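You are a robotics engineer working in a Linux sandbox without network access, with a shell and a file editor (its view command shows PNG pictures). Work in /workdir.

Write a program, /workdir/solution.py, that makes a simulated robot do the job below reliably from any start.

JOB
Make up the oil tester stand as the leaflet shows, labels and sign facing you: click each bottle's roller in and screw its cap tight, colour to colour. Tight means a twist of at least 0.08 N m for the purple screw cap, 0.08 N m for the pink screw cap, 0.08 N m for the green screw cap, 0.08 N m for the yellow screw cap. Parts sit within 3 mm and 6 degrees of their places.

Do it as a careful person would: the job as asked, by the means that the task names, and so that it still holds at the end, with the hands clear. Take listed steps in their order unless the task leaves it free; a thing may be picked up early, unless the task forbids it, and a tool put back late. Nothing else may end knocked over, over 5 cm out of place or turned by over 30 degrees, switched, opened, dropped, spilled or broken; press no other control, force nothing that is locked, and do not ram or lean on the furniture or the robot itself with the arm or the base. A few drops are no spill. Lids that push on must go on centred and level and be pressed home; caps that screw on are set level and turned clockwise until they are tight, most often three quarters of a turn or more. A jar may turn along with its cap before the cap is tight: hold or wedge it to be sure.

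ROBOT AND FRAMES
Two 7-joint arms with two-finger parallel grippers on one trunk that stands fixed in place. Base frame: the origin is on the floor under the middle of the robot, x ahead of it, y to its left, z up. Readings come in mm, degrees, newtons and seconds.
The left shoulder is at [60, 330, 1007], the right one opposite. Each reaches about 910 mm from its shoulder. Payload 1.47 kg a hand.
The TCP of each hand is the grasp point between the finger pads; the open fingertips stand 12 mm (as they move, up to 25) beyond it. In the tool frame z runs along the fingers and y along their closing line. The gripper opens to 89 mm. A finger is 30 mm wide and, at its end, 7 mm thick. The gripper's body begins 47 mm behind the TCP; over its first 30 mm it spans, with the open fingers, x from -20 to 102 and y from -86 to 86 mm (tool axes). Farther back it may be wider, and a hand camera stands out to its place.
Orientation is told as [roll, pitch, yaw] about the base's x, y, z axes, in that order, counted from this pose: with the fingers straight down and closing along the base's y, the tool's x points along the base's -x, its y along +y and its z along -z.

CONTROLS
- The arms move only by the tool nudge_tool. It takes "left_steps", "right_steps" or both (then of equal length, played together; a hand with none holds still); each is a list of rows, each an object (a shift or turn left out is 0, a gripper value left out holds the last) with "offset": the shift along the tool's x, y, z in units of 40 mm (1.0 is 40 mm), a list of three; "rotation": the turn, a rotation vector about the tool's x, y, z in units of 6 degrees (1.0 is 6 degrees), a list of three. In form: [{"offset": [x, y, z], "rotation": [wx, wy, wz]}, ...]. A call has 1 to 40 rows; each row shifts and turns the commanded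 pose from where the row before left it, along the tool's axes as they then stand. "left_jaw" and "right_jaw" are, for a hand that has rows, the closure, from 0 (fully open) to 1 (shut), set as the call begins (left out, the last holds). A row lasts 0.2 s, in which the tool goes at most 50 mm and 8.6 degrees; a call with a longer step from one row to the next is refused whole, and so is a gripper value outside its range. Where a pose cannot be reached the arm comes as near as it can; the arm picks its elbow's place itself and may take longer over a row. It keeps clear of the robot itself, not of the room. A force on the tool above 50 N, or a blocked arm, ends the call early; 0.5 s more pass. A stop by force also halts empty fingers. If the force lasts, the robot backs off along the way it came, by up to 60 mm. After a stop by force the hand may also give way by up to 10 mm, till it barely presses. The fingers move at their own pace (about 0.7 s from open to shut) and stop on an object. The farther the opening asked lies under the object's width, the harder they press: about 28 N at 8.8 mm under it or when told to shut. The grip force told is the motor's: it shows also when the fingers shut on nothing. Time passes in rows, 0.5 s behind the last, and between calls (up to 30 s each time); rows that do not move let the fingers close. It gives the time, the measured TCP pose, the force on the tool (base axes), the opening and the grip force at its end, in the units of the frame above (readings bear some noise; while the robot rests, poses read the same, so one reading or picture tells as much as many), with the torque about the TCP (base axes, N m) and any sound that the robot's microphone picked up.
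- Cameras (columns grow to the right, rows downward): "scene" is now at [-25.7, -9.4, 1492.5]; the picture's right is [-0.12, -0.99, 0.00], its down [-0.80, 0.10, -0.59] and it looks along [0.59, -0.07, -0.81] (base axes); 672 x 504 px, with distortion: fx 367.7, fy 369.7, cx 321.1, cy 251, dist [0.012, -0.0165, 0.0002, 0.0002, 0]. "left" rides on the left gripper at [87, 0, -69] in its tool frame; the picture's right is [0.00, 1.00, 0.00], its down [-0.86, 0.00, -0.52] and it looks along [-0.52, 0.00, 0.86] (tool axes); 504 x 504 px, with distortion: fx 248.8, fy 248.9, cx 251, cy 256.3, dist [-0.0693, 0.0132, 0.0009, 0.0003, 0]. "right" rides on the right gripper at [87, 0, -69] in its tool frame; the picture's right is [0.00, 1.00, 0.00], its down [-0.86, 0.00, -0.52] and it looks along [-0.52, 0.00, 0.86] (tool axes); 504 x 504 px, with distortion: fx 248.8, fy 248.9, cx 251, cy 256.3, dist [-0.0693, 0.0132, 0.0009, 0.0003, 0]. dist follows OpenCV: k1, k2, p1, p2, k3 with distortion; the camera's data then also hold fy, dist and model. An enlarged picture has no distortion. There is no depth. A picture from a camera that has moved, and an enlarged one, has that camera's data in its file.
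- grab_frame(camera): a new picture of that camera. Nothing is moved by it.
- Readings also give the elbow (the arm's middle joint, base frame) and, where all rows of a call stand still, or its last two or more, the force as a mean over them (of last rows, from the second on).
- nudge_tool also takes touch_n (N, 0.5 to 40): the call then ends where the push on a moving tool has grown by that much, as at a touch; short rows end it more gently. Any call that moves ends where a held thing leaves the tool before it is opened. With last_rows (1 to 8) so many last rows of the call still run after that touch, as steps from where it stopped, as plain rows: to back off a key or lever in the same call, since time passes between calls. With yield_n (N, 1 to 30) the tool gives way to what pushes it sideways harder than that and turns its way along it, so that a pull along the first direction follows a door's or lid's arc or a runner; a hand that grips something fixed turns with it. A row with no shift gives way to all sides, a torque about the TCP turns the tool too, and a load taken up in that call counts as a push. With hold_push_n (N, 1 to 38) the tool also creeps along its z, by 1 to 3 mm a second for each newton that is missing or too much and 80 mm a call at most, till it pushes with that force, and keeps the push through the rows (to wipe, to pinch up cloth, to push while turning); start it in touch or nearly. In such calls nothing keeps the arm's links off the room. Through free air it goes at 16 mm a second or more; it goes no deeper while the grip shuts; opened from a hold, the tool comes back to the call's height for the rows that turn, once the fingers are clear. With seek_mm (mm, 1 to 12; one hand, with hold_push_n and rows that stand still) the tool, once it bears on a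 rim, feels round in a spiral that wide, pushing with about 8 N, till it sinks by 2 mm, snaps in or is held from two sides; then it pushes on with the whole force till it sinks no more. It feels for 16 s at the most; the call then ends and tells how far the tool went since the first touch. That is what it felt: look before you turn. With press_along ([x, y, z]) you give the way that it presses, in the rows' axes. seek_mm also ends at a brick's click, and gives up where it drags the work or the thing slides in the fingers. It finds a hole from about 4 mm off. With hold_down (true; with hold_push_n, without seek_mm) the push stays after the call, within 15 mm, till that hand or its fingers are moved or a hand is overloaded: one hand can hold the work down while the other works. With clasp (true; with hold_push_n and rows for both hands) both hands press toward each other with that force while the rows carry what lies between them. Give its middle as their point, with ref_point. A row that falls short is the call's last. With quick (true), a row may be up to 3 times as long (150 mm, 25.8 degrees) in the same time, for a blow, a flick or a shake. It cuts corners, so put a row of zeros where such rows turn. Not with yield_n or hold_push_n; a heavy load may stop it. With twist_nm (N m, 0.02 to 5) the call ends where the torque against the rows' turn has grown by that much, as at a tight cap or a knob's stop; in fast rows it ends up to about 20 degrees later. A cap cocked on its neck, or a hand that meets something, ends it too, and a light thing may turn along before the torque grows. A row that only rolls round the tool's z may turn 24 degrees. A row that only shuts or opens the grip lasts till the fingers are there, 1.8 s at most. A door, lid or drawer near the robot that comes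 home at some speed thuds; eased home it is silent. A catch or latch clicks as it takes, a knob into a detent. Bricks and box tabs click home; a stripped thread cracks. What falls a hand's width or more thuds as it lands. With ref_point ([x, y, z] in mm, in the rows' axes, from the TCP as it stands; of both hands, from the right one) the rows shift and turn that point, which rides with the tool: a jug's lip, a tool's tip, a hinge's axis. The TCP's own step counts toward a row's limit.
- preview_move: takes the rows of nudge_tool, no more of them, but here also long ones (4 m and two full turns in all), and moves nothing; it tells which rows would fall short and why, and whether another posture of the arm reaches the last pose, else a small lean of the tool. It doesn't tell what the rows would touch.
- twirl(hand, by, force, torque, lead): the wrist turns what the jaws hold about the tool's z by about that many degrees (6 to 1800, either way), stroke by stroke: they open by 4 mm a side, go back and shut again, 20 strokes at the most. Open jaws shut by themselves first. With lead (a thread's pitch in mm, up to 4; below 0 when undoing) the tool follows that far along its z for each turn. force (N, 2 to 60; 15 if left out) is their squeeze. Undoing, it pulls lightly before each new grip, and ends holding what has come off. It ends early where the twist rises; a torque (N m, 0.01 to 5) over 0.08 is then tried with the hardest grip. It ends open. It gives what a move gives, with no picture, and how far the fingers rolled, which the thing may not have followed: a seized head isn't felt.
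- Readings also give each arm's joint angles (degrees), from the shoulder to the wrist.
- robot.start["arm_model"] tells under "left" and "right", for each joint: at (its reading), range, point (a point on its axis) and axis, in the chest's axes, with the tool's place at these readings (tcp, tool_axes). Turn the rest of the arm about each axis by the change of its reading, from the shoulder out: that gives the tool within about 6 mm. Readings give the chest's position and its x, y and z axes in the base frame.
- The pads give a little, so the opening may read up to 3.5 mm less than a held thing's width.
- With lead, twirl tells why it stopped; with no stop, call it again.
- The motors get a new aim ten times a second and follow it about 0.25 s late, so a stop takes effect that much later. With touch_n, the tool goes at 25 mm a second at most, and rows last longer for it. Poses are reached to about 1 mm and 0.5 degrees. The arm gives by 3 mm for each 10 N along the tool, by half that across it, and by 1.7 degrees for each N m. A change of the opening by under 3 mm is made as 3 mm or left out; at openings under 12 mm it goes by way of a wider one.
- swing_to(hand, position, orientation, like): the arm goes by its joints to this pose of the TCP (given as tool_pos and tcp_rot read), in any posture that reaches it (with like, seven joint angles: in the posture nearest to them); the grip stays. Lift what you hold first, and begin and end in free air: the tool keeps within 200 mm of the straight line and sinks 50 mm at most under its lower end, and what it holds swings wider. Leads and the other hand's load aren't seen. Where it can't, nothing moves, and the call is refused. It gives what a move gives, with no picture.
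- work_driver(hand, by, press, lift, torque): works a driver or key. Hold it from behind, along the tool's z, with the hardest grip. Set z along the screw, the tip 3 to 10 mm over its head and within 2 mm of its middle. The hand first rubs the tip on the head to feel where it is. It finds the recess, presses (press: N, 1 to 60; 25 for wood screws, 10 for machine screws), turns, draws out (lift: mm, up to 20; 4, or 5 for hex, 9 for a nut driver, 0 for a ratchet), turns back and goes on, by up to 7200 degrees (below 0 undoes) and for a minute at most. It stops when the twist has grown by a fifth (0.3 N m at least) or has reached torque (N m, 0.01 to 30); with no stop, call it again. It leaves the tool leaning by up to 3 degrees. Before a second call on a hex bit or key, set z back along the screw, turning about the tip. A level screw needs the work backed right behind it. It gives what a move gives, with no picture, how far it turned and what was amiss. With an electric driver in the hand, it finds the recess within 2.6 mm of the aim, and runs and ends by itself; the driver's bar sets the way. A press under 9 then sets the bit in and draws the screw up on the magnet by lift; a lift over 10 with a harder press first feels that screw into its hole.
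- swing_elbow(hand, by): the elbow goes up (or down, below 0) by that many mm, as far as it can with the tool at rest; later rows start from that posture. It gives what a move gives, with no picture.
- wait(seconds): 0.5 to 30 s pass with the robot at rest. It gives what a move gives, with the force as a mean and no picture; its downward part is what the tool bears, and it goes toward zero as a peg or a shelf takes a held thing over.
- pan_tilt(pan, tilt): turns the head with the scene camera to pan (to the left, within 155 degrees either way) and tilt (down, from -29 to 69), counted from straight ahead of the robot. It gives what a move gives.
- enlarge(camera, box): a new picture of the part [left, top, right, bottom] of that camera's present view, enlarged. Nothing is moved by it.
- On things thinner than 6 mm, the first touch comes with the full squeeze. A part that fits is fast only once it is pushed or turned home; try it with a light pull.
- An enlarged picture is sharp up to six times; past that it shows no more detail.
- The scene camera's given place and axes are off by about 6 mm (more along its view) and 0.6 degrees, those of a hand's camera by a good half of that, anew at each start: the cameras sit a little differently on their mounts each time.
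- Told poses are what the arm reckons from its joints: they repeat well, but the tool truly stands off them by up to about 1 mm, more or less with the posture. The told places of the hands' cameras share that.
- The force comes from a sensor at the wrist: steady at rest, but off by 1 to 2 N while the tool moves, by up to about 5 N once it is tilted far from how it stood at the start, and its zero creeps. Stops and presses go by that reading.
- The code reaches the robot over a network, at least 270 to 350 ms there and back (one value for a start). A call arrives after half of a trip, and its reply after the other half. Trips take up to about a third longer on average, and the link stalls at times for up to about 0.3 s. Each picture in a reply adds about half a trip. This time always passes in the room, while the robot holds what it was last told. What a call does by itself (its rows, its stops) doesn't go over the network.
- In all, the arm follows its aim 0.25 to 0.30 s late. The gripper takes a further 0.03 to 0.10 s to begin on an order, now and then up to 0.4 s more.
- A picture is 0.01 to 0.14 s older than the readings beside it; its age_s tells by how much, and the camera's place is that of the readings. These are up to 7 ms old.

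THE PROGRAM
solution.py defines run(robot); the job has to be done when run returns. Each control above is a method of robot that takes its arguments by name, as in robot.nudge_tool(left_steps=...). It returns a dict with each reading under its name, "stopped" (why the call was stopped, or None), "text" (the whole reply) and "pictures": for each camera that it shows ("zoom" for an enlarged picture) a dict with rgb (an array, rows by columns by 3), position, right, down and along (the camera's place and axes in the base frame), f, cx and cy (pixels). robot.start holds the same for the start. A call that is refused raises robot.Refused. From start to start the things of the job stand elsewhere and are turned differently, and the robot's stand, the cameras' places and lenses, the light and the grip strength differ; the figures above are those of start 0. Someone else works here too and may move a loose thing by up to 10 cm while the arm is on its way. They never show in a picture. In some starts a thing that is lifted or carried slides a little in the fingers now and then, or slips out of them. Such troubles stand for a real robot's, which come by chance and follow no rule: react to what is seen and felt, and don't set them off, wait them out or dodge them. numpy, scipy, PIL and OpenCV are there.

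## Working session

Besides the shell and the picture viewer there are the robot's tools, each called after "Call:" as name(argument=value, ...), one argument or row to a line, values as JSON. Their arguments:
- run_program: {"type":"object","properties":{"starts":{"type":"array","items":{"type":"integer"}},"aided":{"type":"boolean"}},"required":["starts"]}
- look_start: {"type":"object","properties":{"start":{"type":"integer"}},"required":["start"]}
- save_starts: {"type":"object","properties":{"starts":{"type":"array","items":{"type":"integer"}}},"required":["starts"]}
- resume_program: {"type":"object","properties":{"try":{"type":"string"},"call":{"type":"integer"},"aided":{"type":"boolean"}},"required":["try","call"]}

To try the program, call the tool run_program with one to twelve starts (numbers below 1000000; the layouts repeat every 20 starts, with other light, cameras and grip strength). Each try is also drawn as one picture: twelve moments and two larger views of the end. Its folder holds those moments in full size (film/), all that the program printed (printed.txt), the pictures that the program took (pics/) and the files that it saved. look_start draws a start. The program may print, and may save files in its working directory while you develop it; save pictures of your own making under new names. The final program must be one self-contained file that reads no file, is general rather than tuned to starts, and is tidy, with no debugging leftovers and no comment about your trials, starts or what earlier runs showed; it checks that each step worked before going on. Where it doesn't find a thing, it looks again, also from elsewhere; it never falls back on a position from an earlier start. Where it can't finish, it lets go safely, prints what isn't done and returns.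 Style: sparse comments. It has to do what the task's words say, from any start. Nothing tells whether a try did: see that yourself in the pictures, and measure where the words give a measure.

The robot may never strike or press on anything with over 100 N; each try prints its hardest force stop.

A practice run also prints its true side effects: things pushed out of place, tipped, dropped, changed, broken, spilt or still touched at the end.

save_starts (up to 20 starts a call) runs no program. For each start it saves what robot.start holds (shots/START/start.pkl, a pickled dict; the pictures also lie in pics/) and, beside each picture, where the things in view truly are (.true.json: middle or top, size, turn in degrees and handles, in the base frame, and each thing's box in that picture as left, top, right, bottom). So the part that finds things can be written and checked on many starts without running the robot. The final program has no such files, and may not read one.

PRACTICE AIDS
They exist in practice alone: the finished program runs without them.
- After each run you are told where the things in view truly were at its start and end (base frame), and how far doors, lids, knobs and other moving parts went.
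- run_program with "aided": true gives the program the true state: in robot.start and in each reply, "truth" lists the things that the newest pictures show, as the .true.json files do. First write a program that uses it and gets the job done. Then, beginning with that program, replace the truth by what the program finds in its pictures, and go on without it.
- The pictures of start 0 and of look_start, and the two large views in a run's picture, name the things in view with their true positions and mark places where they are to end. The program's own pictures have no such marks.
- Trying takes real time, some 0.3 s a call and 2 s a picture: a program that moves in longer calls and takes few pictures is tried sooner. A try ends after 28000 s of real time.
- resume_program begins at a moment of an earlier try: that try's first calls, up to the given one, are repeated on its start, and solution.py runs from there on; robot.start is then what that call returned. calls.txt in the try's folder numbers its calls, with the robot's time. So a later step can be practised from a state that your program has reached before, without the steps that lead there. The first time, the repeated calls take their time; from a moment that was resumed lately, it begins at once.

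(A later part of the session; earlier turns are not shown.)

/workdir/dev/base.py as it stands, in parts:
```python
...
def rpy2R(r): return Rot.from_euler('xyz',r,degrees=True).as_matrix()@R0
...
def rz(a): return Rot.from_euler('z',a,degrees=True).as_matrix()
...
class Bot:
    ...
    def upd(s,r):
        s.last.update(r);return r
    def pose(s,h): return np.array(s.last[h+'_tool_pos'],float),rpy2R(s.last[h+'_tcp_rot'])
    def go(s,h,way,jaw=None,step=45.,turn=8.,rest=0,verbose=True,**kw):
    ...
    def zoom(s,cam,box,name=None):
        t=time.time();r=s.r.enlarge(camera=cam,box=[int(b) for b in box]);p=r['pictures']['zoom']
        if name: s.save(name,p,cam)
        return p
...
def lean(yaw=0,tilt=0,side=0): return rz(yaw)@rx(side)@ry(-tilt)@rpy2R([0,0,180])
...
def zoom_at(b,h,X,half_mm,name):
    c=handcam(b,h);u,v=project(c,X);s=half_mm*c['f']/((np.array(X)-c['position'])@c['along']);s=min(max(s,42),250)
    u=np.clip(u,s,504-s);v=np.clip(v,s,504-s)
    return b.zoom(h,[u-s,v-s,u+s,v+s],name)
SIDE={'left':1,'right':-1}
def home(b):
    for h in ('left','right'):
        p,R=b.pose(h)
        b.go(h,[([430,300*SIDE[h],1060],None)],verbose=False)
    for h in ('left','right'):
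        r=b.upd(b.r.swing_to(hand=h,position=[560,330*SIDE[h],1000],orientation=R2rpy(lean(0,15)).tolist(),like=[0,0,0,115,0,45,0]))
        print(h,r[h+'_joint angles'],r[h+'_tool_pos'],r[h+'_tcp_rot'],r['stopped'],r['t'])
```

View /workdir/pics/a.png

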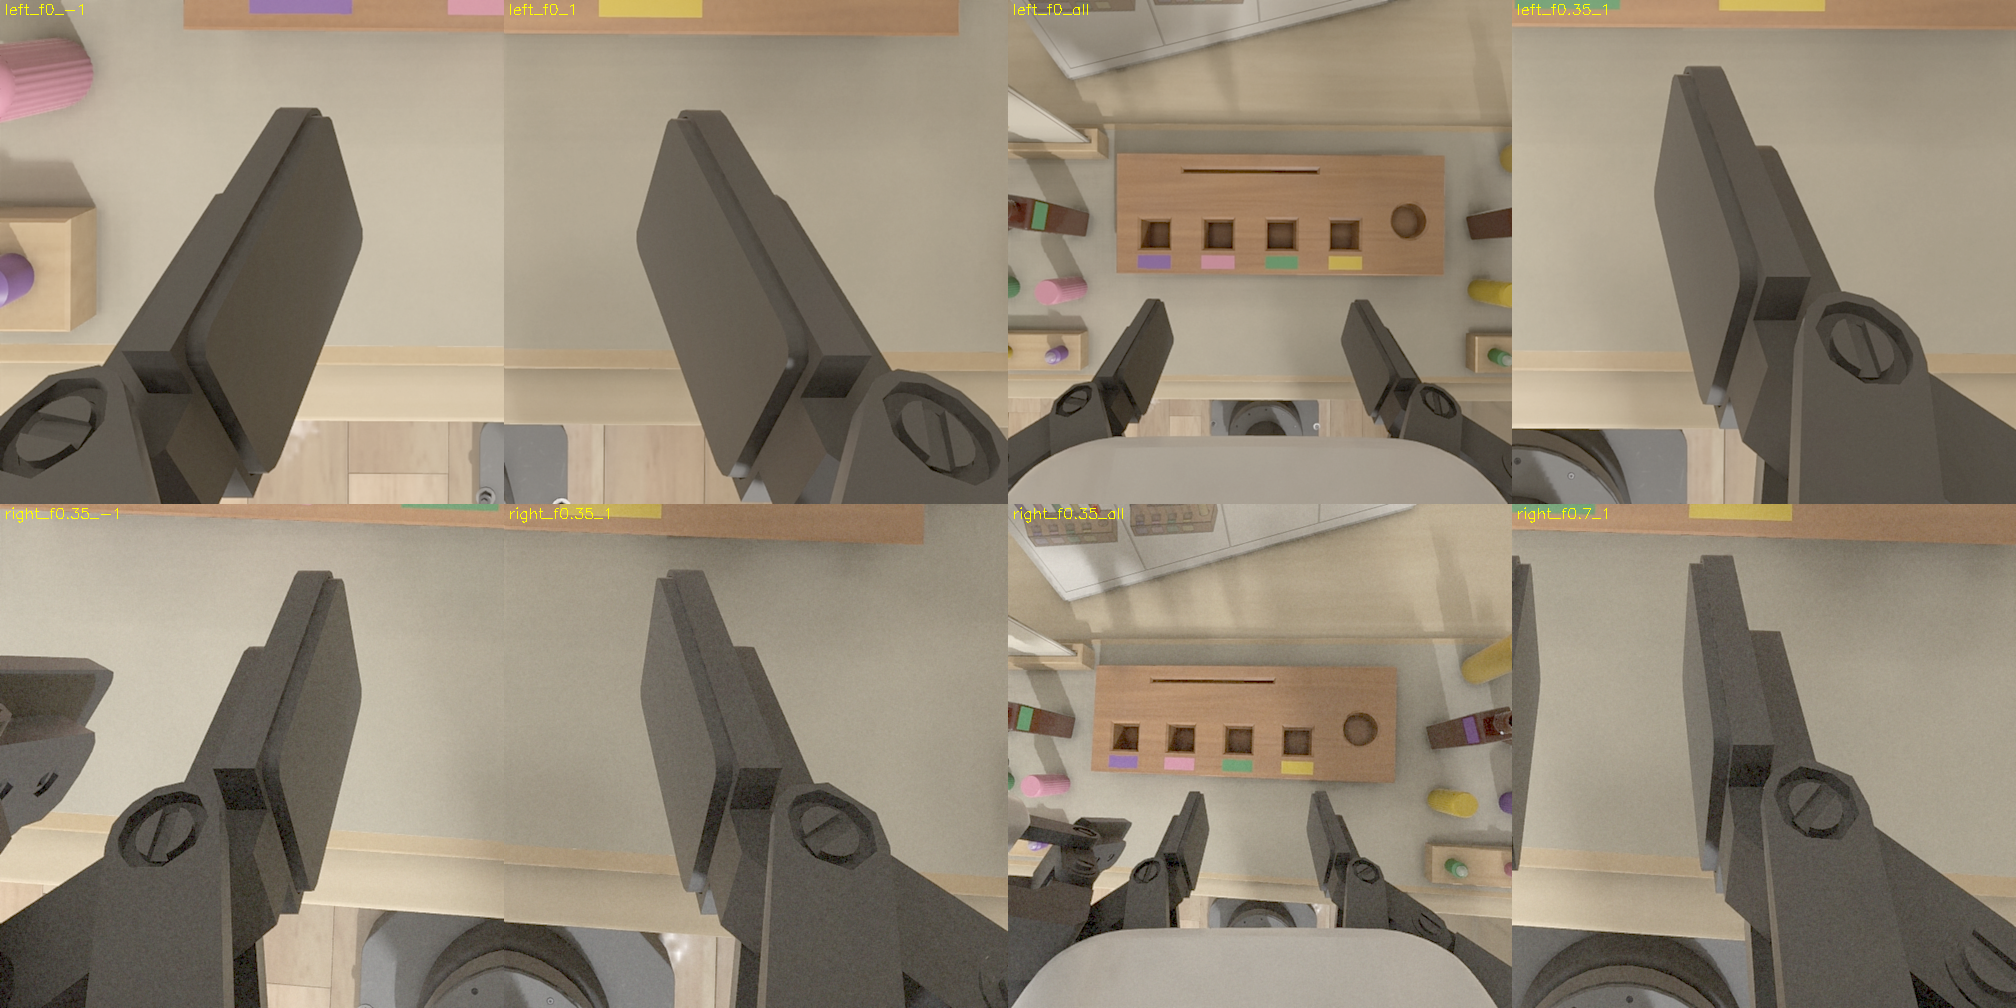

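View /workdir/pics/b.png

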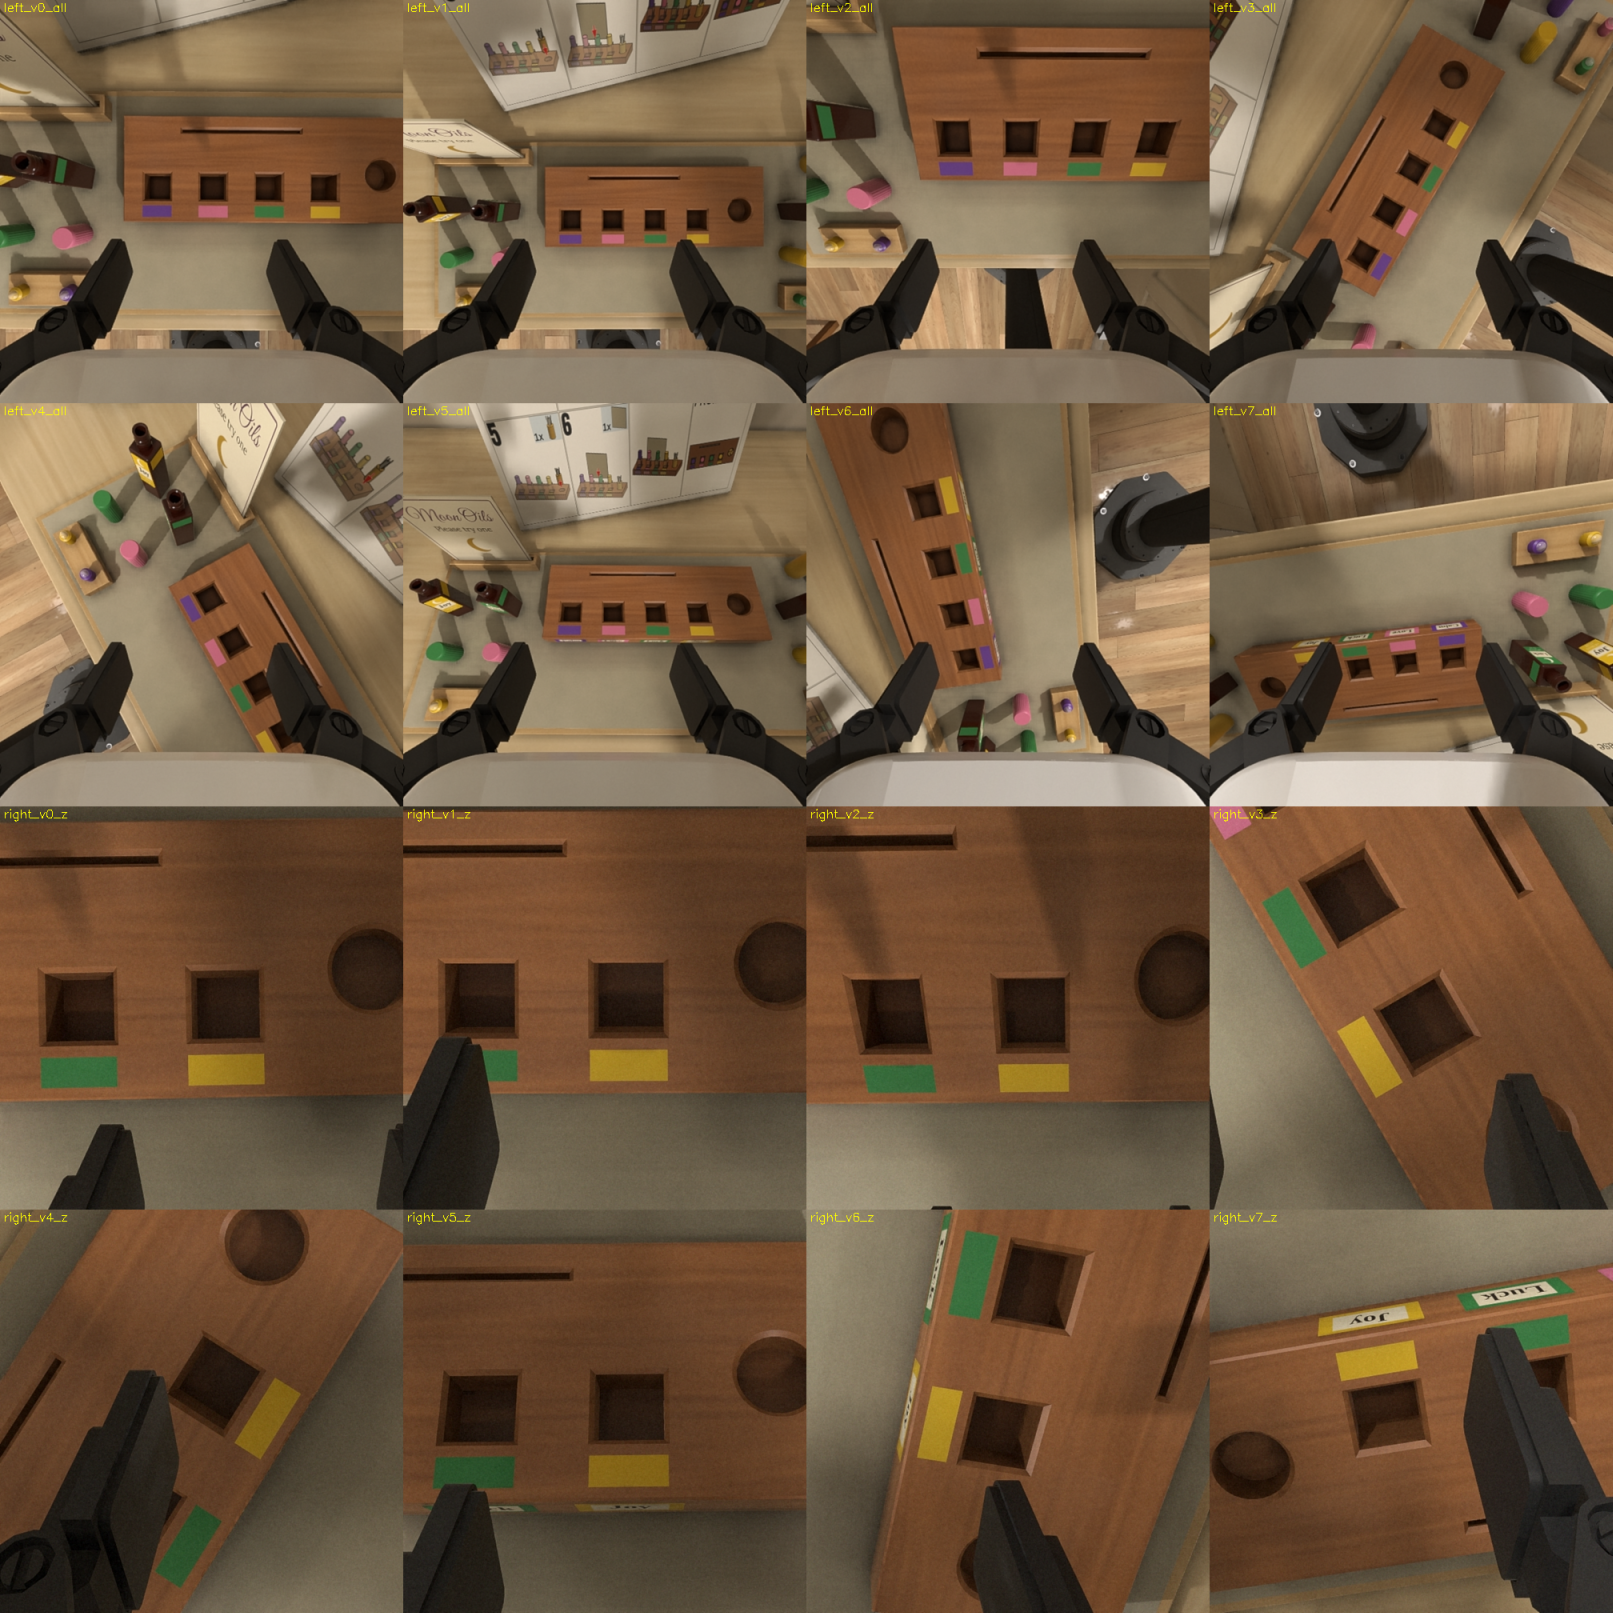

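```bash
cd /workdir; cat >> dev/base.py <<'EOF'
def unlean(R):
    a=Rot.from_matrix(R@rpy2R([0,0,180]).T).as_euler('ZXY',degrees=True);return np.array([a[0],-a[2],a[1]])
def glide(b,h,way,jaw=None,step=40.,turn=7.,rest=0,verbose=True,check=True,**kw):
    p,R=b.pose(h);a=unlean(R);pts=[]
    for q,c in way:
        q=p if q is None else np.array(q,float);c=a if c is None else np.array(list(c)+[0]*(3-len(c)),float)
        n=max(1,int(np.ceil(np.linalg.norm(q-p)/step)),int(np.ceil(np.linalg.norm(c-a)/turn)))
        pts+=[(p+(q-p)*k/n,lean(*(a+(c-a)*k/n))) for k in range(1,n+1)];p,a=q,c
    r=b.go(h,pts,jaw=jaw,step=50,turn=8.5,rest=rest,verbose=verbose,**kw)
    if check and np.linalg.norm(b.pose(h)[0]-p)>5: raise RuntimeError(('not arrived',h,p,b.pose(h)[0],r['stopped']))
    return r
EOF
cat > dev/e4.py <<'EOF'
def run(robot):
    b=Bot(robot);home(b)
    for h in ('left','right'):
        s=SIDE[h]
        glide(b,h,[([660,20*s+10,880],(0,31))],rest=2,verbose=False)
        for j in (0,0.35,0.7):
            b.upd(robot.nudge_tool(**{h+'_steps':[{}]*3,h+'_jaw':j}))
            w=b.last[h+'_gripper_width']
            b.zoom(h,[0,0,504,504],f'{h}_f{j}_all')
            p,R=b.pose(h)
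            for k in (1,-1): zoom_at(b,h,p+R@[5,k*(w/2+6),0],28,f'{h}_f{j}_{k}')
        for i,(x,y,z,yaw,t) in enumerate([(660,70,860,0,31),(700,70,920,0,31),(650,70,860,0,8),(680,70,880,-60,31),(680,50,880,-110,15),(680,70,880,45,35),(650,100,880,80,15),(660,70,900,0,45)]):
            glide(b,h,[([x,y*s+10,z],(yaw*s,t))],rest=3,verbose=False,jaw=0)
            b.zoom(h,[0,0,504,504],f'{h}_v{i}_all')
            zoom_at(b,h,[715,10+50*s,779],75,f'{h}_v{i}_z')
        glide(b,h,[([660,70*s,950],(0,15)),([560,330*s,1000],None)],verbose=False)
EOF
cat dev/base.py dev/e4.py > solution.py
```

```text
(no output)
```

Call:
run_program(
  starts=[0,1,2,3,4,5],
)

```text
start 0: the program ran to its end; ended at 117 s after 80 calls; force stops 0; side effects: none; picture: runs/008_start0/film.png
truly, at the start (base frame, mm): calm blend bottle middle [732.0, -200.0, 787.0], turned -76.0 degrees; love blend bottle middle [735.0, -275.0, 787.0], turned -112.0 degrees; luck blend bottle middle [732.0, 220.0, 787.0], turned -99.0 degrees; joy blend bottle middle [735.0, 295.0, 787.0], turned -63.0 degrees; oil sign middle [809.0, 255.0, 813.0], turned -90.0 degrees; scent strip holder middle [802.0, -235.0, 788.0], turned 0.0 degrees; purple roller middle [602.0, 225.0, 764.0], turned 0.0 degrees; purple screw cap middle [665.0, -270.0, 766.0], turned 0.0 degrees; pink roller middle [602.0, -260.0, 764.0], turned 0.0 degrees; pink screw cap middle [665.0, 220.0, 766.0], turned 0.0 degrees; green roller middle [602.0, -205.0, 764.0], turned 0.0 degrees; green screw cap middle [665.0, 290.0, 766.0], turned 0.0 degrees; yellow roller middle [602.0, 280.0, 764.0], turned 0.0 degrees; yellow screw cap middle [665.0, -200.0, 766.0], turned 0.0 degrees; door middle [0.0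, -672.0, 999.0], turned to 0.0 degrees (shut 0.0, open 100.0)
truly, at the end (base frame, mm): calm blend bottle middle [732.0, -200.0, 787.0], turned -76.0 degrees; love blend bottle middle [735.0, -275.0, 787.0], turned -112.0 degrees; luck blend bottle middle [732.0, 220.0, 787.0], turned -99.0 degrees; joy blend bottle middle [735.0, 295.0, 787.0], turned -63.0 degrees; oil sign middle [809.0, 255.0, 813.0], turned -90.0 degrees; scent strip holder middle [802.0, -235.0, 788.0], turned 0.0 degrees; purple roller middle [602.0, 225.0, 764.0], turned 0.0 degrees; purple screw cap middle [665.0, -270.0, 766.0], turned 0.0 degrees; pink roller middle [602.0, -260.0, 764.0], turned 0.0 degrees; pink screw cap middle [665.0, 220.0, 766.0], turned 0.0 degrees; green roller middle [602.0, -205.0, 764.0], turned 0.0 degrees; green screw cap middle [665.0, 290.0, 766.0], turned 0.0 degrees; yellow roller middle [602.0, 280.0, 764.0], turned 0.0 degrees; yellow screw cap middle [665.0, -200.0, 766.0], turned 0.0 degrees; moon t-shirt middle [785.0, 531.0, 775.0], its own corners (two of the hem, then the upper outer ends) [[810.0, 471.0, 741.0], [763.0, 522.0, 741.0], [797.0, 635.0, 742.0], [825.0, 555.0, 741.0]], the middle of its top edge [806.0, 547.0, 817.0], 17% lying open; oil work board middle [702.0, 10.0, 753.0], turned -90.0 degrees
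truly, parts that move: door turns from 0 (shut) to 100 (open) degrees: 0 at the start, 0 to 0 on the way, 0 at the end
left [5.3, -6.0, -5.1, 122.8, -0.9, 48.0, 0.8] [560.2, 330.2, 1000.0] [-0.1, 15.1, -179.9] None 7.4
right [-1.7, -5.8, 1.6, 122.5, 0.0, 48.4, -0.1] [560.0, -330.2, 999.7] [0.2, 14.8, -179.9] None 11.8

start 1: the program ran to its end; ended at 114 s after 80 calls; force stops 0; side effects: none; picture: runs/008_start1/film.png
truly, at the start (base frame, mm): calm blend bottle middle [732.0, -200.0, 787.0], turned -76.0 degrees; love blend bottle middle [735.0, -275.0, 787.0], turned -112.0 degrees; luck blend bottle middle [732.0, 220.0, 787.0], turned -99.0 degrees; joy blend bottle middle [735.0, 295.0, 787.0], turned -63.0 degrees; oil sign middle [809.0, 255.0, 813.0], turned -90.0 degrees; scent strip holder middle [802.0, -235.0, 788.0], turned 0.0 degrees; purple roller middle [602.0, 225.0, 764.0], turned 0.0 degrees; purple screw cap middle [665.0, -270.0, 766.0], turned 0.0 degrees; pink roller middle [602.0, -260.0, 764.0], turned 0.0 degrees; pink screw cap middle [665.0, 220.0, 766.0], turned 0.0 degrees; green roller middle [602.0, -205.0, 764.0], turned 0.0 degrees; green screw cap middle [665.0, 290.0, 766.0], turned 0.0 degrees; yellow roller middle [602.0, 280.0, 764.0], turned 0.0 degrees; yellow screw cap middle [665.0, -200.0, 766.0], turned 0.0 degrees; door middle [0.0, -672.0, 999.0], turned to 0.0 degrees (shut 0.0, open 100.0)
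truly, at the end (base frame, mm): calm blend bottle middle [732.0, -200.0, 787.0], turned -76.0 degrees; love blend bottle middle [735.0, -275.0, 787.0], turned -112.0 degrees; luck blend bottle middle [732.0, 220.0, 787.0], turned -99.0 degrees; joy blend bottle middle [735.0, 295.0, 787.0], turned -63.0 degrees; oil sign middle [809.0, 255.0, 813.0], turned -90.0 degrees; scent strip holder middle [802.0, -235.0, 788.0], turned 0.0 degrees; purple roller middle [602.0, 225.0, 764.0], turned 0.0 degrees; purple screw cap middle [665.0, -270.0, 766.0], turned 0.0 degrees; pink roller middle [602.0, -260.0, 764.0], turned 0.0 degrees; pink screw cap middle [665.0, 220.0, 766.0], turned 0.0 degrees; green roller middle [602.0, -205.0, 764.0], turned 0.0 degrees; green screw cap middle [665.0, 290.0, 766.0], turned 0.0 degrees; yellow roller middle [602.0, 280.0, 764.0], turned 0.0 degrees; yellow screw cap middle [665.0, -200.0, 766.0], turned 0.0 degrees; moon t-shirt middle [785.0, 531.0, 775.0], its own corners (two of the hem, then the upper outer ends) [[810.0, 471.0, 741.0], [763.0, 522.0, 741.0], [797.0, 635.0, 742.0], [825.0, 555.0, 741.0]], the middle of its top edge [806.0, 547.0, 817.0], 17% lying open; oil work board middle [702.0, 10.0, 753.0], turned -90.0 degrees
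truly, parts that move: door turns from 0 (shut) to 100 (open) degrees: 0 at the start, 0 to 0 on the way, 0 at the end
left [2.2, -5.9, -2.1, 122.7, -0.2, 48.3, 0.4] [559.6, 330.2, 999.8] [0.1, 15.0, -179.7] None 7.1
right [-4.3, -6.0, 4.3, 122.7, 0.3, 48.2, -0.3] [559.9, -330.2, 1000.1] [0.2, 15.1, -179.9] None 11.5

start 2: the program ran to its end; ended at 114 s after 80 calls; force stops 0; side effects: none; picture: runs/008_start2/film.png
truly, at the start (base frame, mm): calm blend bottle middle [732.0, -200.0, 787.0], turned -76.0 degrees; love blend bottle middle [735.0, -275.0, 787.0], turned -112.0 degrees; luck blend bottle middle [732.0, 220.0, 787.0], turned -99.0 degrees; joy blend bottle middle [735.0, 295.0, 787.0], turned -63.0 degrees; oil sign middle [809.0, 255.0, 813.0], turned -90.0 degrees; scent strip holder middle [802.0, -235.0, 788.0], turned 0.0 degrees; purple roller middle [602.0, 225.0, 764.0], turned 0.0 degrees; purple screw cap middle [665.0, -270.0, 766.0], turned 0.0 degrees; pink roller middle [602.0, -260.0, 764.0], turned 0.0 degrees; pink screw cap middle [665.0, 220.0, 766.0], turned 0.0 degrees; green roller middle [602.0, -205.0, 764.0], turned 0.0 degrees; green screw cap middle [665.0, 290.0, 766.0], turned 0.0 degrees; yellow roller middle [602.0, 280.0, 764.0], turned 0.0 degrees; yellow screw cap middle [665.0, -200.0, 766.0], turned 0.0 degrees
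truly, at the end (base frame, mm): calm blend bottle middle [732.0, -200.0, 787.0], turned -76.0 degrees; love blend bottle middle [735.0, -275.0, 787.0], turned -112.0 degrees; luck blend bottle middle [732.0, 220.0, 787.0], turned -99.0 degrees; joy blend bottle middle [735.0, 295.0, 787.0], turned -63.0 degrees; oil sign middle [809.0, 255.0, 813.0], turned -90.0 degrees; scent strip holder middle [802.0, -235.0, 788.0], turned 0.0 degrees; purple roller middle [602.0, 225.0, 764.0], turned 0.0 degrees; purple screw cap middle [665.0, -270.0, 766.0], turned 0.0 degrees; pink roller middle [602.0, -260.0, 764.0], turned 0.0 degrees; pink screw cap middle [665.0, 220.0, 766.0], turned 0.0 degrees; green roller middle [602.0, -205.0, 764.0], turned 0.0 degrees; green screw cap middle [665.0, 290.0, 766.0], turned 0.0 degrees; yellow roller middle [602.0, 280.0, 764.0], turned 0.0 degrees; yellow screw cap middle [665.0, -200.0, 766.0], turned 0.0 degrees; moon t-shirt middle [785.0, 531.0, 775.0], its own corners (two of the hem, then the upper outer ends) [[810.0, 471.0, 741.0], [763.0, 522.0, 741.0], [797.0, 635.0, 742.0], [825.0, 555.0, 741.0]], the middle of its top edge [806.0, 547.0, 817.0], 17% lying open; oil work board middle [702.0, 10.0, 753.0], turned -90.0 degrees
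left [6.1, -5.8, -6.0, 122.6, -0.6, 48.3, 0.3] [560.0, 330.2, 999.5] [0.2, 14.9, -180.0] None 7.4
right [3.0, -6.0, -2.9, 122.9, -0.7, 47.9, 0.6] [559.8, -330.0, 999.8] [0.1, 15.2, 179.9] None 11.8

start 3: the program ran to its end; ended at 108 s after 80 calls; force stops 0; side effects: none; picture: runs/008_start3/film.png
truly, at the start (base frame, mm): calm blend bottle middle [732.0, -200.0, 787.0], turned -76.0 degrees; love blend bottle middle [735.0, -275.0, 787.0], turned -112.0 degrees; luck blend bottle middle [732.0, 220.0, 787.0], turned -99.0 degrees; joy blend bottle middle [735.0, 295.0, 787.0], turned -63.0 degrees; oil sign middle [809.0, 255.0, 813.0], turned -90.0 degrees; scent strip holder middle [802.0, -235.0, 788.0], turned 0.0 degrees; purple roller middle [602.0, 225.0, 764.0], turned 0.0 degrees; purple screw cap middle [665.0, -270.0, 766.0], turned 0.0 degrees; pink roller middle [602.0, -260.0, 764.0], turned 0.0 degrees; pink screw cap middle [665.0, 220.0, 766.0], turned 0.0 degrees; green roller middle [602.0, -205.0, 764.0], turned 0.0 degrees; green screw cap middle [665.0, 290.0, 766.0], turned 0.0 degrees; yellow roller middle [602.0, 280.0, 764.0], turned 0.0 degrees; yellow screw cap middle [665.0, -200.0, 766.0], turned 0.0 degrees; oil work board middle [702.0, 10.0, 753.0], turned -90.0 degrees; tester stand middle [737.0, 10.0, 764.0], turned -90.0 degrees
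truly, at the end (base frame, mm): calm blend bottle middle [732.0, -200.0, 787.0], turned -76.0 degrees; love blend bottle middle [735.0, -275.0, 787.0], turned -112.0 degrees; luck blend bottle middle [732.0, 220.0, 787.0], turned -99.0 degrees; joy blend bottle middle [735.0, 295.0, 787.0], turned -63.0 degrees; oil sign middle [809.0, 255.0, 813.0], turned -90.0 degrees; scent strip holder middle [802.0, -235.0, 788.0], turned 0.0 degrees; purple roller middle [602.0, 225.0, 764.0], turned 0.0 degrees; purple screw cap middle [665.0, -270.0, 766.0], turned 0.0 degrees; pink roller middle [602.0, -260.0, 764.0], turned 0.0 degrees; pink screw cap middle [665.0, 220.0, 766.0], turned 0.0 degrees; green roller middle [602.0, -205.0, 764.0], turned 0.0 degrees; green screw cap middle [665.0, 290.0, 766.0], turned 0.0 degrees; yellow roller middle [602.0, 280.0, 764.0], turned 0.0 degrees; yellow screw cap middle [665.0, -200.0, 766.0], turned 0.0 degrees; moon t-shirt middle [785.0, 531.0, 775.0], its own corners (two of the hem, then the upper outer ends) [[810.0, 471.0, 741.0], [763.0, 522.0, 741.0], [797.0, 635.0, 742.0], [825.0, 555.0, 741.0]], the middle of its top edge [806.0, 547.0, 817.0], 17% lying open; oil work board middle [702.0, 10.0, 753.0], turned -90.0 degrees
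left [5.7, -5.8, -5.6, 122.4, -0.7, 48.4, 0.5] [560.6, 329.9, 1000.5] [0.1, 14.9, -180.0] None 7.0
right [5.8, -6.0, -5.5, 122.7, -1.1, 48.2, 1.0] [560.1, -329.6, 1000.2] [0.1, 15.0, 179.9] None 11.2

start 4: the program ran to its end; ended at 108 s after 80 calls; force stops 0; side effects: none; picture: runs/008_start4/film.png
truly, at the start (base frame, mm): calm blend bottle middle [732.0, -200.0, 787.0], turned -76.0 degrees; love blend bottle middle [735.0, -275.0, 787.0], turned -112.0 degrees; luck blend bottle middle [732.0, 220.0, 787.0], turned -99.0 degrees; joy blend bottle middle [735.0, 295.0, 787.0], turned -63.0 degrees; oil sign middle [809.0, 255.0, 813.0], turned -90.0 degrees; scent strip holder middle [802.0, -235.0, 788.0], turned 0.0 degrees; purple roller middle [602.0, 225.0, 764.0], turned 0.0 degrees; purple screw cap middle [665.0, -270.0, 766.0], turned 0.0 degrees; pink roller middle [602.0, -260.0, 764.0], turned 0.0 degrees; pink screw cap middle [665.0, 220.0, 766.0], turned 0.0 degrees; green roller middle [602.0, -205.0, 764.0], turned 0.0 degrees; green screw cap middle [665.0, 290.0, 766.0], turned 0.0 degrees; yellow roller middle [602.0, 280.0, 764.0], turned 0.0 degrees; yellow screw cap middle [665.0, -200.0, 766.0], turned 0.0 degrees; moon t-shirt middle [785.0, 531.0, 775.0], its own corners (two of the hem, then the upper outer ends) [[810.0, 471.0, 741.0], [763.0, 522.0, 741.0], [797.0, 635.0, 742.0], [825.0, 555.0, 741.0]], the middle of its top edge [806.0, 547.0, 817.0], 17% lying open; oil work board middle [702.0, 10.0, 753.0], turned -90.0 degrees
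truly, at the end (base frame, mm): calm blend bottle middle [732.0, -200.0, 787.0], turned -76.0 degrees; love blend bottle middle [735.0, -275.0, 787.0], turned -112.0 degrees; luck blend bottle middle [732.0, 220.0, 787.0], turned -99.0 degrees; joy blend bottle middle [735.0, 295.0, 787.0], turned -63.0 degrees; oil sign middle [809.0, 255.0, 813.0], turned -90.0 degrees; scent strip holder middle [802.0, -235.0, 788.0], turned 0.0 degrees; purple roller middle [602.0, 225.0, 764.0], turned 0.0 degrees; purple screw cap middle [665.0, -270.0, 766.0], turned 0.0 degrees; pink roller middle [602.0, -260.0, 764.0], turned 0.0 degrees; pink screw cap middle [665.0, 220.0, 766.0], turned 0.0 degrees; green roller middle [602.0, -205.0, 764.0], turned 0.0 degrees; green screw cap middle [665.0, 290.0, 766.0], turned 0.0 degrees; yellow roller middle [602.0, 280.0, 764.0], turned 0.0 degrees; yellow screw cap middle [665.0, -200.0, 766.0], turned 0.0 degrees; moon t-shirt middle [785.0, 531.0, 775.0], its own corners (two of the hem, then the upper outer ends) [[810.0, 471.0, 741.0], [763.0, 522.0, 741.0], [797.0, 635.0, 742.0], [825.0, 555.0, 741.0]], the middle of its top edge [806.0, 547.0, 817.0], 17% lying open; oil work board middle [702.0, 10.0, 753.0], turned -90.0 degrees
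left [-2.4, -6.0, 2.3, 122.9, 0.4, 48.0, -0.4] [559.9, 330.2, 1000.3] [0.0, 15.2, 180.0] None 7.6
right [2.9, -5.9, -2.8, 122.6, -0.7, 48.3, 0.6] [560.0, -330.4, 999.8] [0.2, 14.9, 179.9] None 11.9

start 5: the program ran to its end; ended at 116 s after 80 calls; force stops 0; side effects: none; picture: runs/008_start5/film.png
truly, at the start (base frame, mm): calm blend bottle middle [732.0, -200.0, 787.0], turned -76.0 degrees; love blend bottle middle [735.0, -275.0, 787.0], turned -112.0 degrees; luck blend bottle middle [732.0, 220.0, 787.0], turned -99.0 degrees; joy blend bottle middle [735.0, 295.0, 787.0], turned -63.0 degrees; oil sign middle [809.0, 255.0, 813.0], turned -90.0 degrees; scent strip holder middle [802.0, -235.0, 788.0], turned 0.0 degrees; purple roller middle [602.0, 225.0, 764.0], turned 0.0 degrees; purple screw cap middle [665.0, -270.0, 766.0], turned 0.0 degrees; pink roller middle [602.0, -260.0, 764.0], turned 0.0 degrees; pink screw cap middle [665.0, 220.0, 766.0], turned 0.0 degrees; green roller middle [602.0, -205.0, 764.0], turned 0.0 degrees; green screw cap middle [665.0, 290.0, 766.0], turned 0.0 degrees; yellow roller middle [602.0, 280.0, 764.0], turned 0.0 degrees; yellow screw cap middle [665.0, -200.0, 766.0], turned 0.0 degrees; oil work board middle [702.0, 10.0, 753.0], turned -90.0 degrees; tester stand middle [737.0, 10.0, 764.0], turned -90.0 degrees
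truly, at the end (base frame, mm): calm blend bottle middle [732.0, -200.0, 787.0], turned -76.0 degrees; love blend bottle middle [735.0, -275.0, 787.0], turned -112.0 degrees; luck blend bottle middle [732.0, 220.0, 787.0], turned -99.0 degrees; joy blend bottle middle [735.0, 295.0, 787.0], turned -63.0 degrees; oil sign middle [809.0, 255.0, 813.0], turned -90.0 degrees; scent strip holder middle [802.0, -235.0, 788.0], turned 0.0 degrees; purple roller middle [602.0, 225.0, 764.0], turned 0.0 degrees; purple screw cap middle [665.0, -270.0, 766.0], turned 0.0 degrees; pink roller middle [602.0, -260.0, 764.0], turned 0.0 degrees; pink screw cap middle [665.0, 220.0, 766.0], turned 0.0 degrees; green roller middle [602.0, -205.0, 764.0], turned 0.0 degrees; green screw cap middle [665.0, 290.0, 766.0], turned 0.0 degrees; yellow roller middle [602.0, 280.0, 764.0], turned 0.0 degrees; yellow screw cap middle [665.0, -200.0, 766.0], turned 0.0 degrees; moon t-shirt middle [785.0, 531.0, 775.0], its own corners (two of the hem, then the upper outer ends) [[810.0, 471.0, 741.0], [763.0, 522.0, 741.0], [797.0, 635.0, 742.0], [825.0, 555.0, 741.0]], the middle of its top edge [806.0, 547.0, 817.0], 17% lying open; oil work board middle [702.0, 10.0, 753.0], turned -90.0 degrees
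left [5.0, -5.9, -4.9, 122.6, -0.8, 48.4, 0.8] [559.8, 329.8, 1000.3] [0.0, 14.9, -179.8] None 7.3
right [-6.2, -6.0, 6.0, 122.7, 0.9, 48.2, -0.6] [559.9, -330.6, 1000.5] [0.0, 15.1, 179.8] None 11.8
```

```bash
cd /workdir
cat > dev/vis0.py <<'EOF'
import sys,glob,pickle
sys.path.insert(0,'/workdir/dev')
from base import *
from scipy.optimize import least_squares
class V:
    def __init__(s,f):
        d=pickle.load(open(f,'rb')) if isinstance(f,str) else f
        s.d=d;s.rgb=d['rgb'];s.img=cv2.GaussianBlur(d['rgb'].astype(np.float32),(0,0),0.8)
        C=np.c_[d['right'],d['down'],d['along']];U,_,W=np.linalg.svd(C);s.C=U@W;s.p=np.array(d['position'],float)
        s.f,s.c=d['f'],np.array([d['cx'],d['cy']]);s.st=d['state'];s.h=d['cam']
        if s.h in('left','right'):
            s.tp=np.array(s.st[s.h+'_tool_pos']);s.tR=rpy2R(s.st[s.h+'_tcp_rot']);s.w=s.st[s.h+'_gripper_width']
    def cam(s,D): return s.p+s.C@D[:3], s.C@Rot.from_rotvec(D[3:6],degrees=True).as_matrix()
    def proj(s,X,D):
        p,C=s.cam(D);q=(X-p)@C;return s.c+s.f*(1+(D[6] if len(D)>6 else 0))*q[...,:2]/q[...,2:]
    def back(s,uv,z,D):
        p,C=s.cam(D);d=np.c_[(np.atleast_2d(uv)-s.c)/s.f,np.ones(len(np.atleast_2d(uv)))]@C.T;return p+d*((z-p[2])/d[:,2:])
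def search(img,uv,n,r,sign=0,prior=1.0):
    t=np.arange(-r-1,r+1.01,0.5);T=np.c_[-n[:,1],n[:,0]];P=0
    for k in(-2,0,2):
        g=(uv+k*T)[:,None]+t[None,:,None]*n[:,None]
        P=P+cv2.remap(img,g[...,0].astype(np.float32),g[...,1].astype(np.float32),cv2.INTER_LINEAR,borderMode=cv2.BORDER_REPLICATE)/3
    G=P[:,2:]-P[:,:-2];t=t[1:-1]
    if sign==0: G=np.linalg.norm(G,axis=2)
    else: G=sign*(G if G.ndim==2 else G.mean(2))
    k=np.clip(np.argmax(G*np.exp(-0.5*prior*(t/r)**2),1),1,len(t)-2);i=np.arange(len(k))
    k=np.clip(k+(G[i,k+1]>G[i,k])*1-(G[i,k-1]>G[i,k])*1,1,len(t)-2)
    a,b_,c=G[i,k-1],G[i,k],G[i,k+1];den=a-2*b_+c
    off=t[k]+0.5*np.clip(0.5*(a-c)/np.where(den<-1e-6,den,-1e9),-1,1)
    H,W=img.shape[:2];ok=(uv>3).all(1)&(uv[:,0]<W-4)&(uv[:,1]<H-4)&(b_>=a)&(b_>=c)
    return uv+off[:,None]*n,np.where(ok,b_,0)
def seg(a,b,n):
    a,b=np.array(a,float),np.array(b,float);t=np.linspace(0,1,n)[:,None];return a+(b-a)*t,np.tile((b-a)/np.linalg.norm(b-a),(n,1))
def rect(cx,cy,z,hx,hy,nx,ny,m=1.5):
    S=[seg([cx-hx+m,cy-hy,z],[cx+hx-m,cy-hy,z],nx),seg([cx+hx,cy-hy+m,z],[cx+hx,cy+hy-m,z],ny),seg([cx+hx-m,cy+hy,z],[cx-hx+m,cy+hy,z],nx),seg([cx-hx,cy+hy-m,z],[cx-hx,cy-hy+m,z],ny)]
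    return np.vstack([s[0] for s in S]),np.vstack([s[1] for s in S])
def circ(cx,cy,z,r,n):
    a=np.arange(n)*2*np.pi/n;return np.c_[cx+r*np.cos(a),cy+r*np.sin(a),np.full(n,z)],np.c_[-np.sin(a),np.cos(a),0*a]
def cat(S): return np.vstack([s[0] for s in S]),np.vstack([s[1] for s in S])
def normals(v,X,T,D):
    uv=v.proj(X,D);t=v.proj(X+0.1*T,D)-uv;t/=np.linalg.norm(t,axis=1,keepdims=True)+1e-12;return uv,np.c_[-t[:,1],t[:,0]]
EOF
cat > dev/c1.py <<'EOF'
from vis0 import *
def blobs(v):
    hsv=cv2.cvtColor(v.img/255,cv2.COLOR_RGB2HSV);H,S=hsv[...,0],hsv[...,1];out=[]
    for m in [(H>240)&(H<305)&(S>.25),((H>320)|(H<3))&(S>.3),(H>85)&(H<170)&(S>.3)]:
        n,l,st,c=cv2.connectedComponentsWithStats(m.astype(np.uint8));out.append([(c[i],st[i,4]) for i in range(1,n) if st[i,4]>25])
    return out
if __name__=='__main__':
  for run in sorted(glob.glob('/workdir/runs/008*')):
    for h in('left','right'):
        v=V(f'{run}/{h}_f0_all.pkl');D=np.zeros(6);o=[]
        for k,B in enumerate(blobs(v)):
            P=[v.back(c,779,D)[0] for c,a in B];t=np.array([693,125-58*k,779]);o.append(min(P,key=lambda p:np.linalg.norm(p-t))[:2])
        print(run[-6:],h,*o)
  v=V('/workdir/runs/008_start4/left_f0_all.pkl')
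  cv2.imwrite('/workdir/pics/a.png',cv2.resize(v.rgb[130:300,90:460,::-1],None,fx=5,fy=5,interpolation=cv2.INTER_CUBIC))
EOF
cd dev; python3 c1.py
```

```text
start0 left [694.59 124.58] [694.73  66.23] [694.89   7.8 ]
start0 right [697.85 132.79] [697.26  73.98] [697.31  15.34]
start1 left [694.98 128.  ] [695.04  69.4 ] [695.11  11.34]
start1 right [689.31 117.65] [689.26  61.35] [689.34   4.31]
start2 left [690.83 124.86] [690.74  66.21] [690.65   7.2 ]
start2 right [695.15 120.94] [694.95  63.29] [695.13   5.48]
start3 left [691.3  121.92] [691.24  66.06] [691.55  10.62]
start3 right [690.68 127.38] [691.3   69.29] [691.11  11.89]
start4 left [694.15 126.93] [694.12  68.9 ] [693.52  11.34]
start4 right [693.15 124.2 ] [693.7  67.7] [694.24  10.66]
start5 left [693.05 126.41] [692.74  68.59] [692.97  10.96]
start5 right [695.55 123.9 ] [695.1   66.43] [695.44   8.51]
```

View /workdir/pics/a.png

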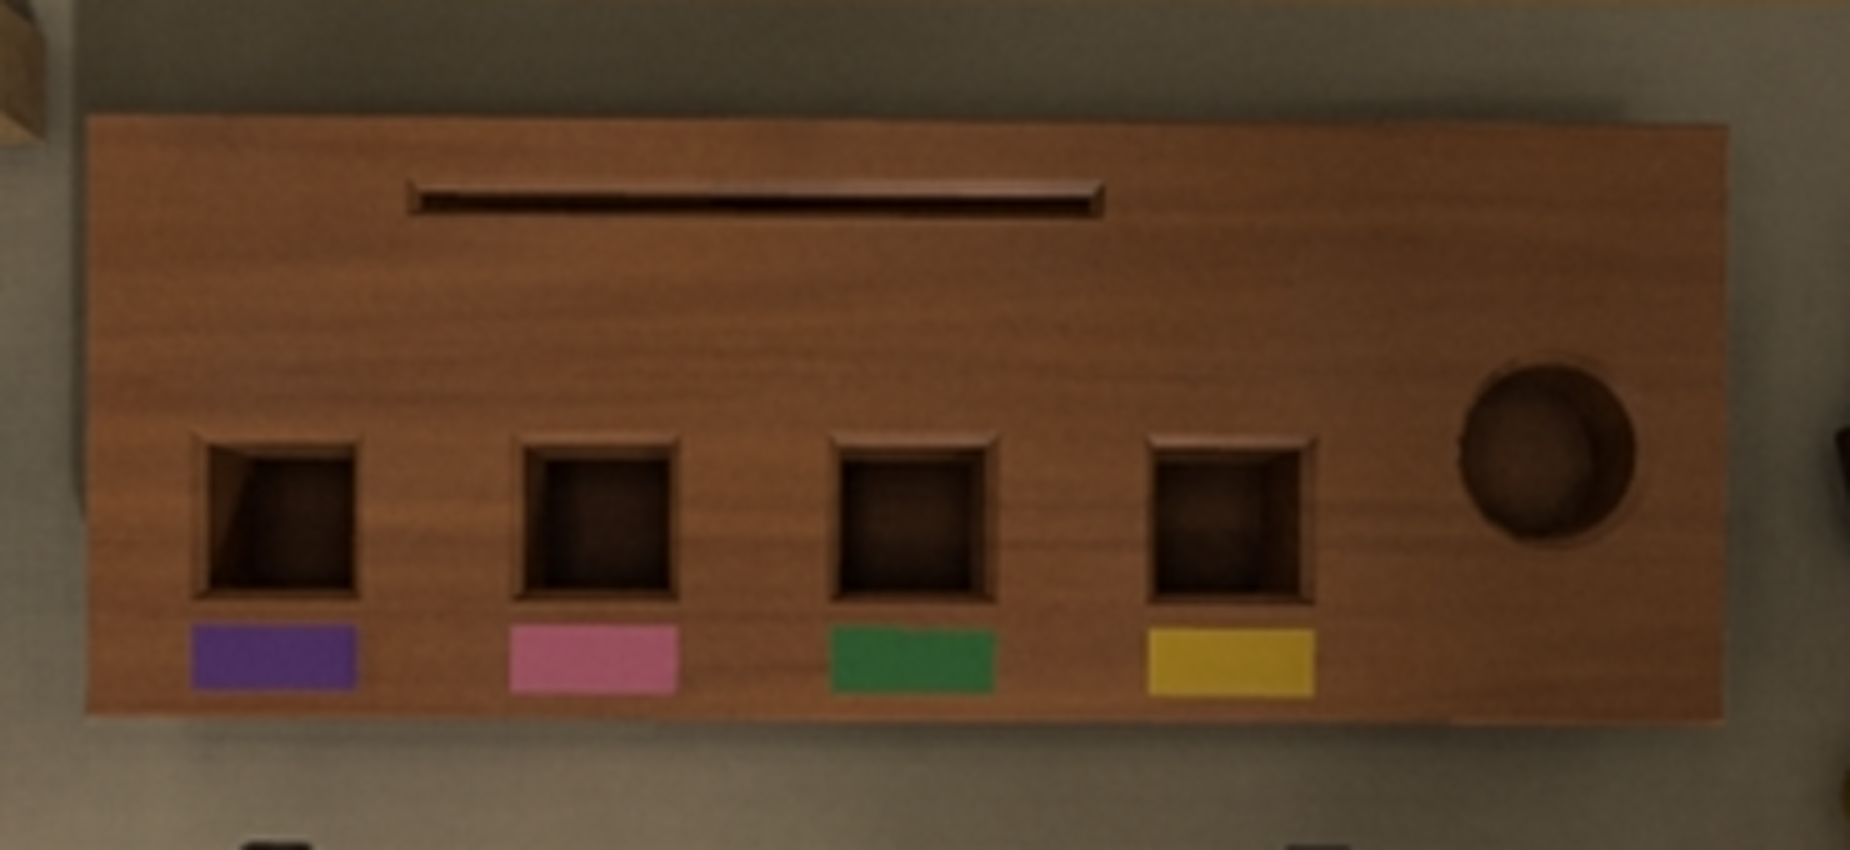

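```bash
cd /workdir/dev; cat > c2.py <<'EOF'
from c1 import *
G0=dict(px=-44.,pitch=58.,y0=116.,phx=6.,phy=15.,sx=-18.,sh=13.4,hx=-6.,hy=-116.,hr=15.5,lx=40.,ly=29.,lhx=1.4,lhy=61.,ox=55,oy=150)
def model(g,part):
    S=[]
    for k in range(4):
        y=g['y0']-k*g['pitch']
        if 'p' in part:S.append(rect(g['px'],y,0,g['phx'],g['phy'],4,10))
        if 's' in part:S.append(rect(g['sx'],y,-2,g['sh'],g['sh'],8,8))
    if 'h' in part:S.append(circ(g['hx'],g['hy'],-2,g['hr'],40))
    if 'l' in part:S.append(rect(g['lx'],g['ly'],-2,g['lhx'],g['lhy'],1,30,m=1.3))
    if 'o' in part:S.append(rect(0,0,-1,g['ox'],g['oy'],10,20,m=4))
    return cat(S)
def place(X,T,s): R=rz(s[3]);return X@R.T+s[:3],T@R.T
def calib(run,h,g=G0,focal=False,views=None):
    Vs=[V(f) for f in sorted(glob.glob(f'{run}/{h}_v*.pkl'))+[f'{run}/{h}_f0_all.pkl']]
    obs=[]
    for v in Vs:
        if v.f>300: continue
        for k,B in enumerate(blobs(v)):
            t=np.array([693,126-58*k,779.]);B=[(np.linalg.norm(v.back(c,779,np.zeros(6))[0]-t),c) for c,a in B]
            if B and min(x[0] for x in B)<14: obs.append((v,t,min(B,key=lambda x:x[0])[1]))
    D=least_squares(lambda D:np.concatenate([v.proj(t,D)-c for v,t,c in obs]+[D*0.1]),np.zeros(6),loss='cauchy').x
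    x=np.r_[D,0,737,10,779,0]
    X0,T0=model(g,'p')
    for r in(1.5,1.0,0.6):
        E=[]
        for v in Vs:
            X,T=place(X0,T0,x[7:]);uv,n=normals(v,X,T,x[:7]);sc=v.f/np.linalg.norm(v.p-x[7:10])
            q,s=search(v.img,uv,n,max(2,r*sc));ok=s>6;E.append((v,ok,q[ok],n[ok]))
        def res(x):
            X,T=place(X0,T0,x[7:]);return np.concatenate([((v.proj(X[ok],x[:7])-q)*n).sum(1) for v,ok,q,n in E]+[[x[6]*(1 if focal else 1e6)]])
        o=least_squares(res,x,loss='cauchy',f_scale=0.5,x_scale=[1,1,1,.3,.3,.3,.005,1,1,1,.3]);x=o.x
    return x,np.median(abs(o.fun)),Vs
if __name__=='__main__':
    out={}
    for run in sorted(glob.glob('/workdir/runs/008*')):
        for h in('left','right'):
            x,m,Vs=calib(run,h);xf,mf,_=calib(run,h,focal=True);print(run[-6:],h,x[:6],x[7:],'%.2f'%m,'| focal %.2f%%'%(100*xf[6]),xf[9].round(1),'%.2f'%mf);out[run,h]=x
    pickle.dump(out,open('cal.pkl','wb'))
EOF
time python3 c2.py
```

```text
start0 left [-2.17 -0.5   1.03 -0.35  0.17 -0.05] [737.8    9.24 779.41   0.04] 0.22 | focal 1.55% 779.1 0.23
start0 right [ 5.74  2.58  1.23  0.06  0.18 -0.09] [738.54   8.49 779.4   -0.15] 0.25 | focal 1.14% 779.2 0.24
start1 left [-0.31 -0.64  1.5  -0.59  0.46  0.31] [736.85   9.73 778.12  -0.34] 0.31 | focal 1.26% 777.9 0.32
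start1 right [-3.95 -4.44 -5.34  0.14 -0.12  0.17] [738.19   8.95 779.68  -0.14] 0.26 | focal 0.41% 779.6 0.26
start2 left [-1.84 -1.26  2.06  0.4   0.19 -0.21] [737.32   8.36 779.87   0.01] 0.21 | focal -1.04% 780.1 0.21
start2 right [-2.02 -0.25 -1.18 -0.62 -0.08 -0.04] [736.82   7.6  779.7   -0.09] 0.28 | focal 0.43% 779.6 0.28
start3 left [ 1.79 -1.89 -7.82  0.07 -0.23  0.04] [737.09   8.18 778.95   0.06] 0.23 | focal 1.29% 778.8 0.25
start3 right [ 2.99 -0.06 -1.59  0.06 -0.05  0.34] [735.76   8.64 780.52  -0.09] 0.23 | focal 0.78% 780.4 0.23
start4 left [ 0.55  0.26 -0.36 -0.07  0.13 -0.19] [736.66   9.59 778.68  -0.06] 0.25 | focal 1.72% 778.5 0.25
start4 right [ 1.1  -0.67 -5.35 -0.05 -0.09  0.29] [738.3   10.19 779.93   0.04] 0.23 | focal 0.92% 779.7 0.23
start5 left [-0.63 -0.52 -1.68  0.02  0.2   0.09] [737.17  10.46 779.99  -0.03] 0.23 | focal -0.69% 780.1 0.23
start5 right [-0.44  1.73 -1.31  0.27 -0.21 -0.03] [738.4    9.34 780.25  -0.11] 0.21 | focal 0.44% 780.2 0.21
real	0m4.675s
user	0m8.706s
sys	0m0.189s
```

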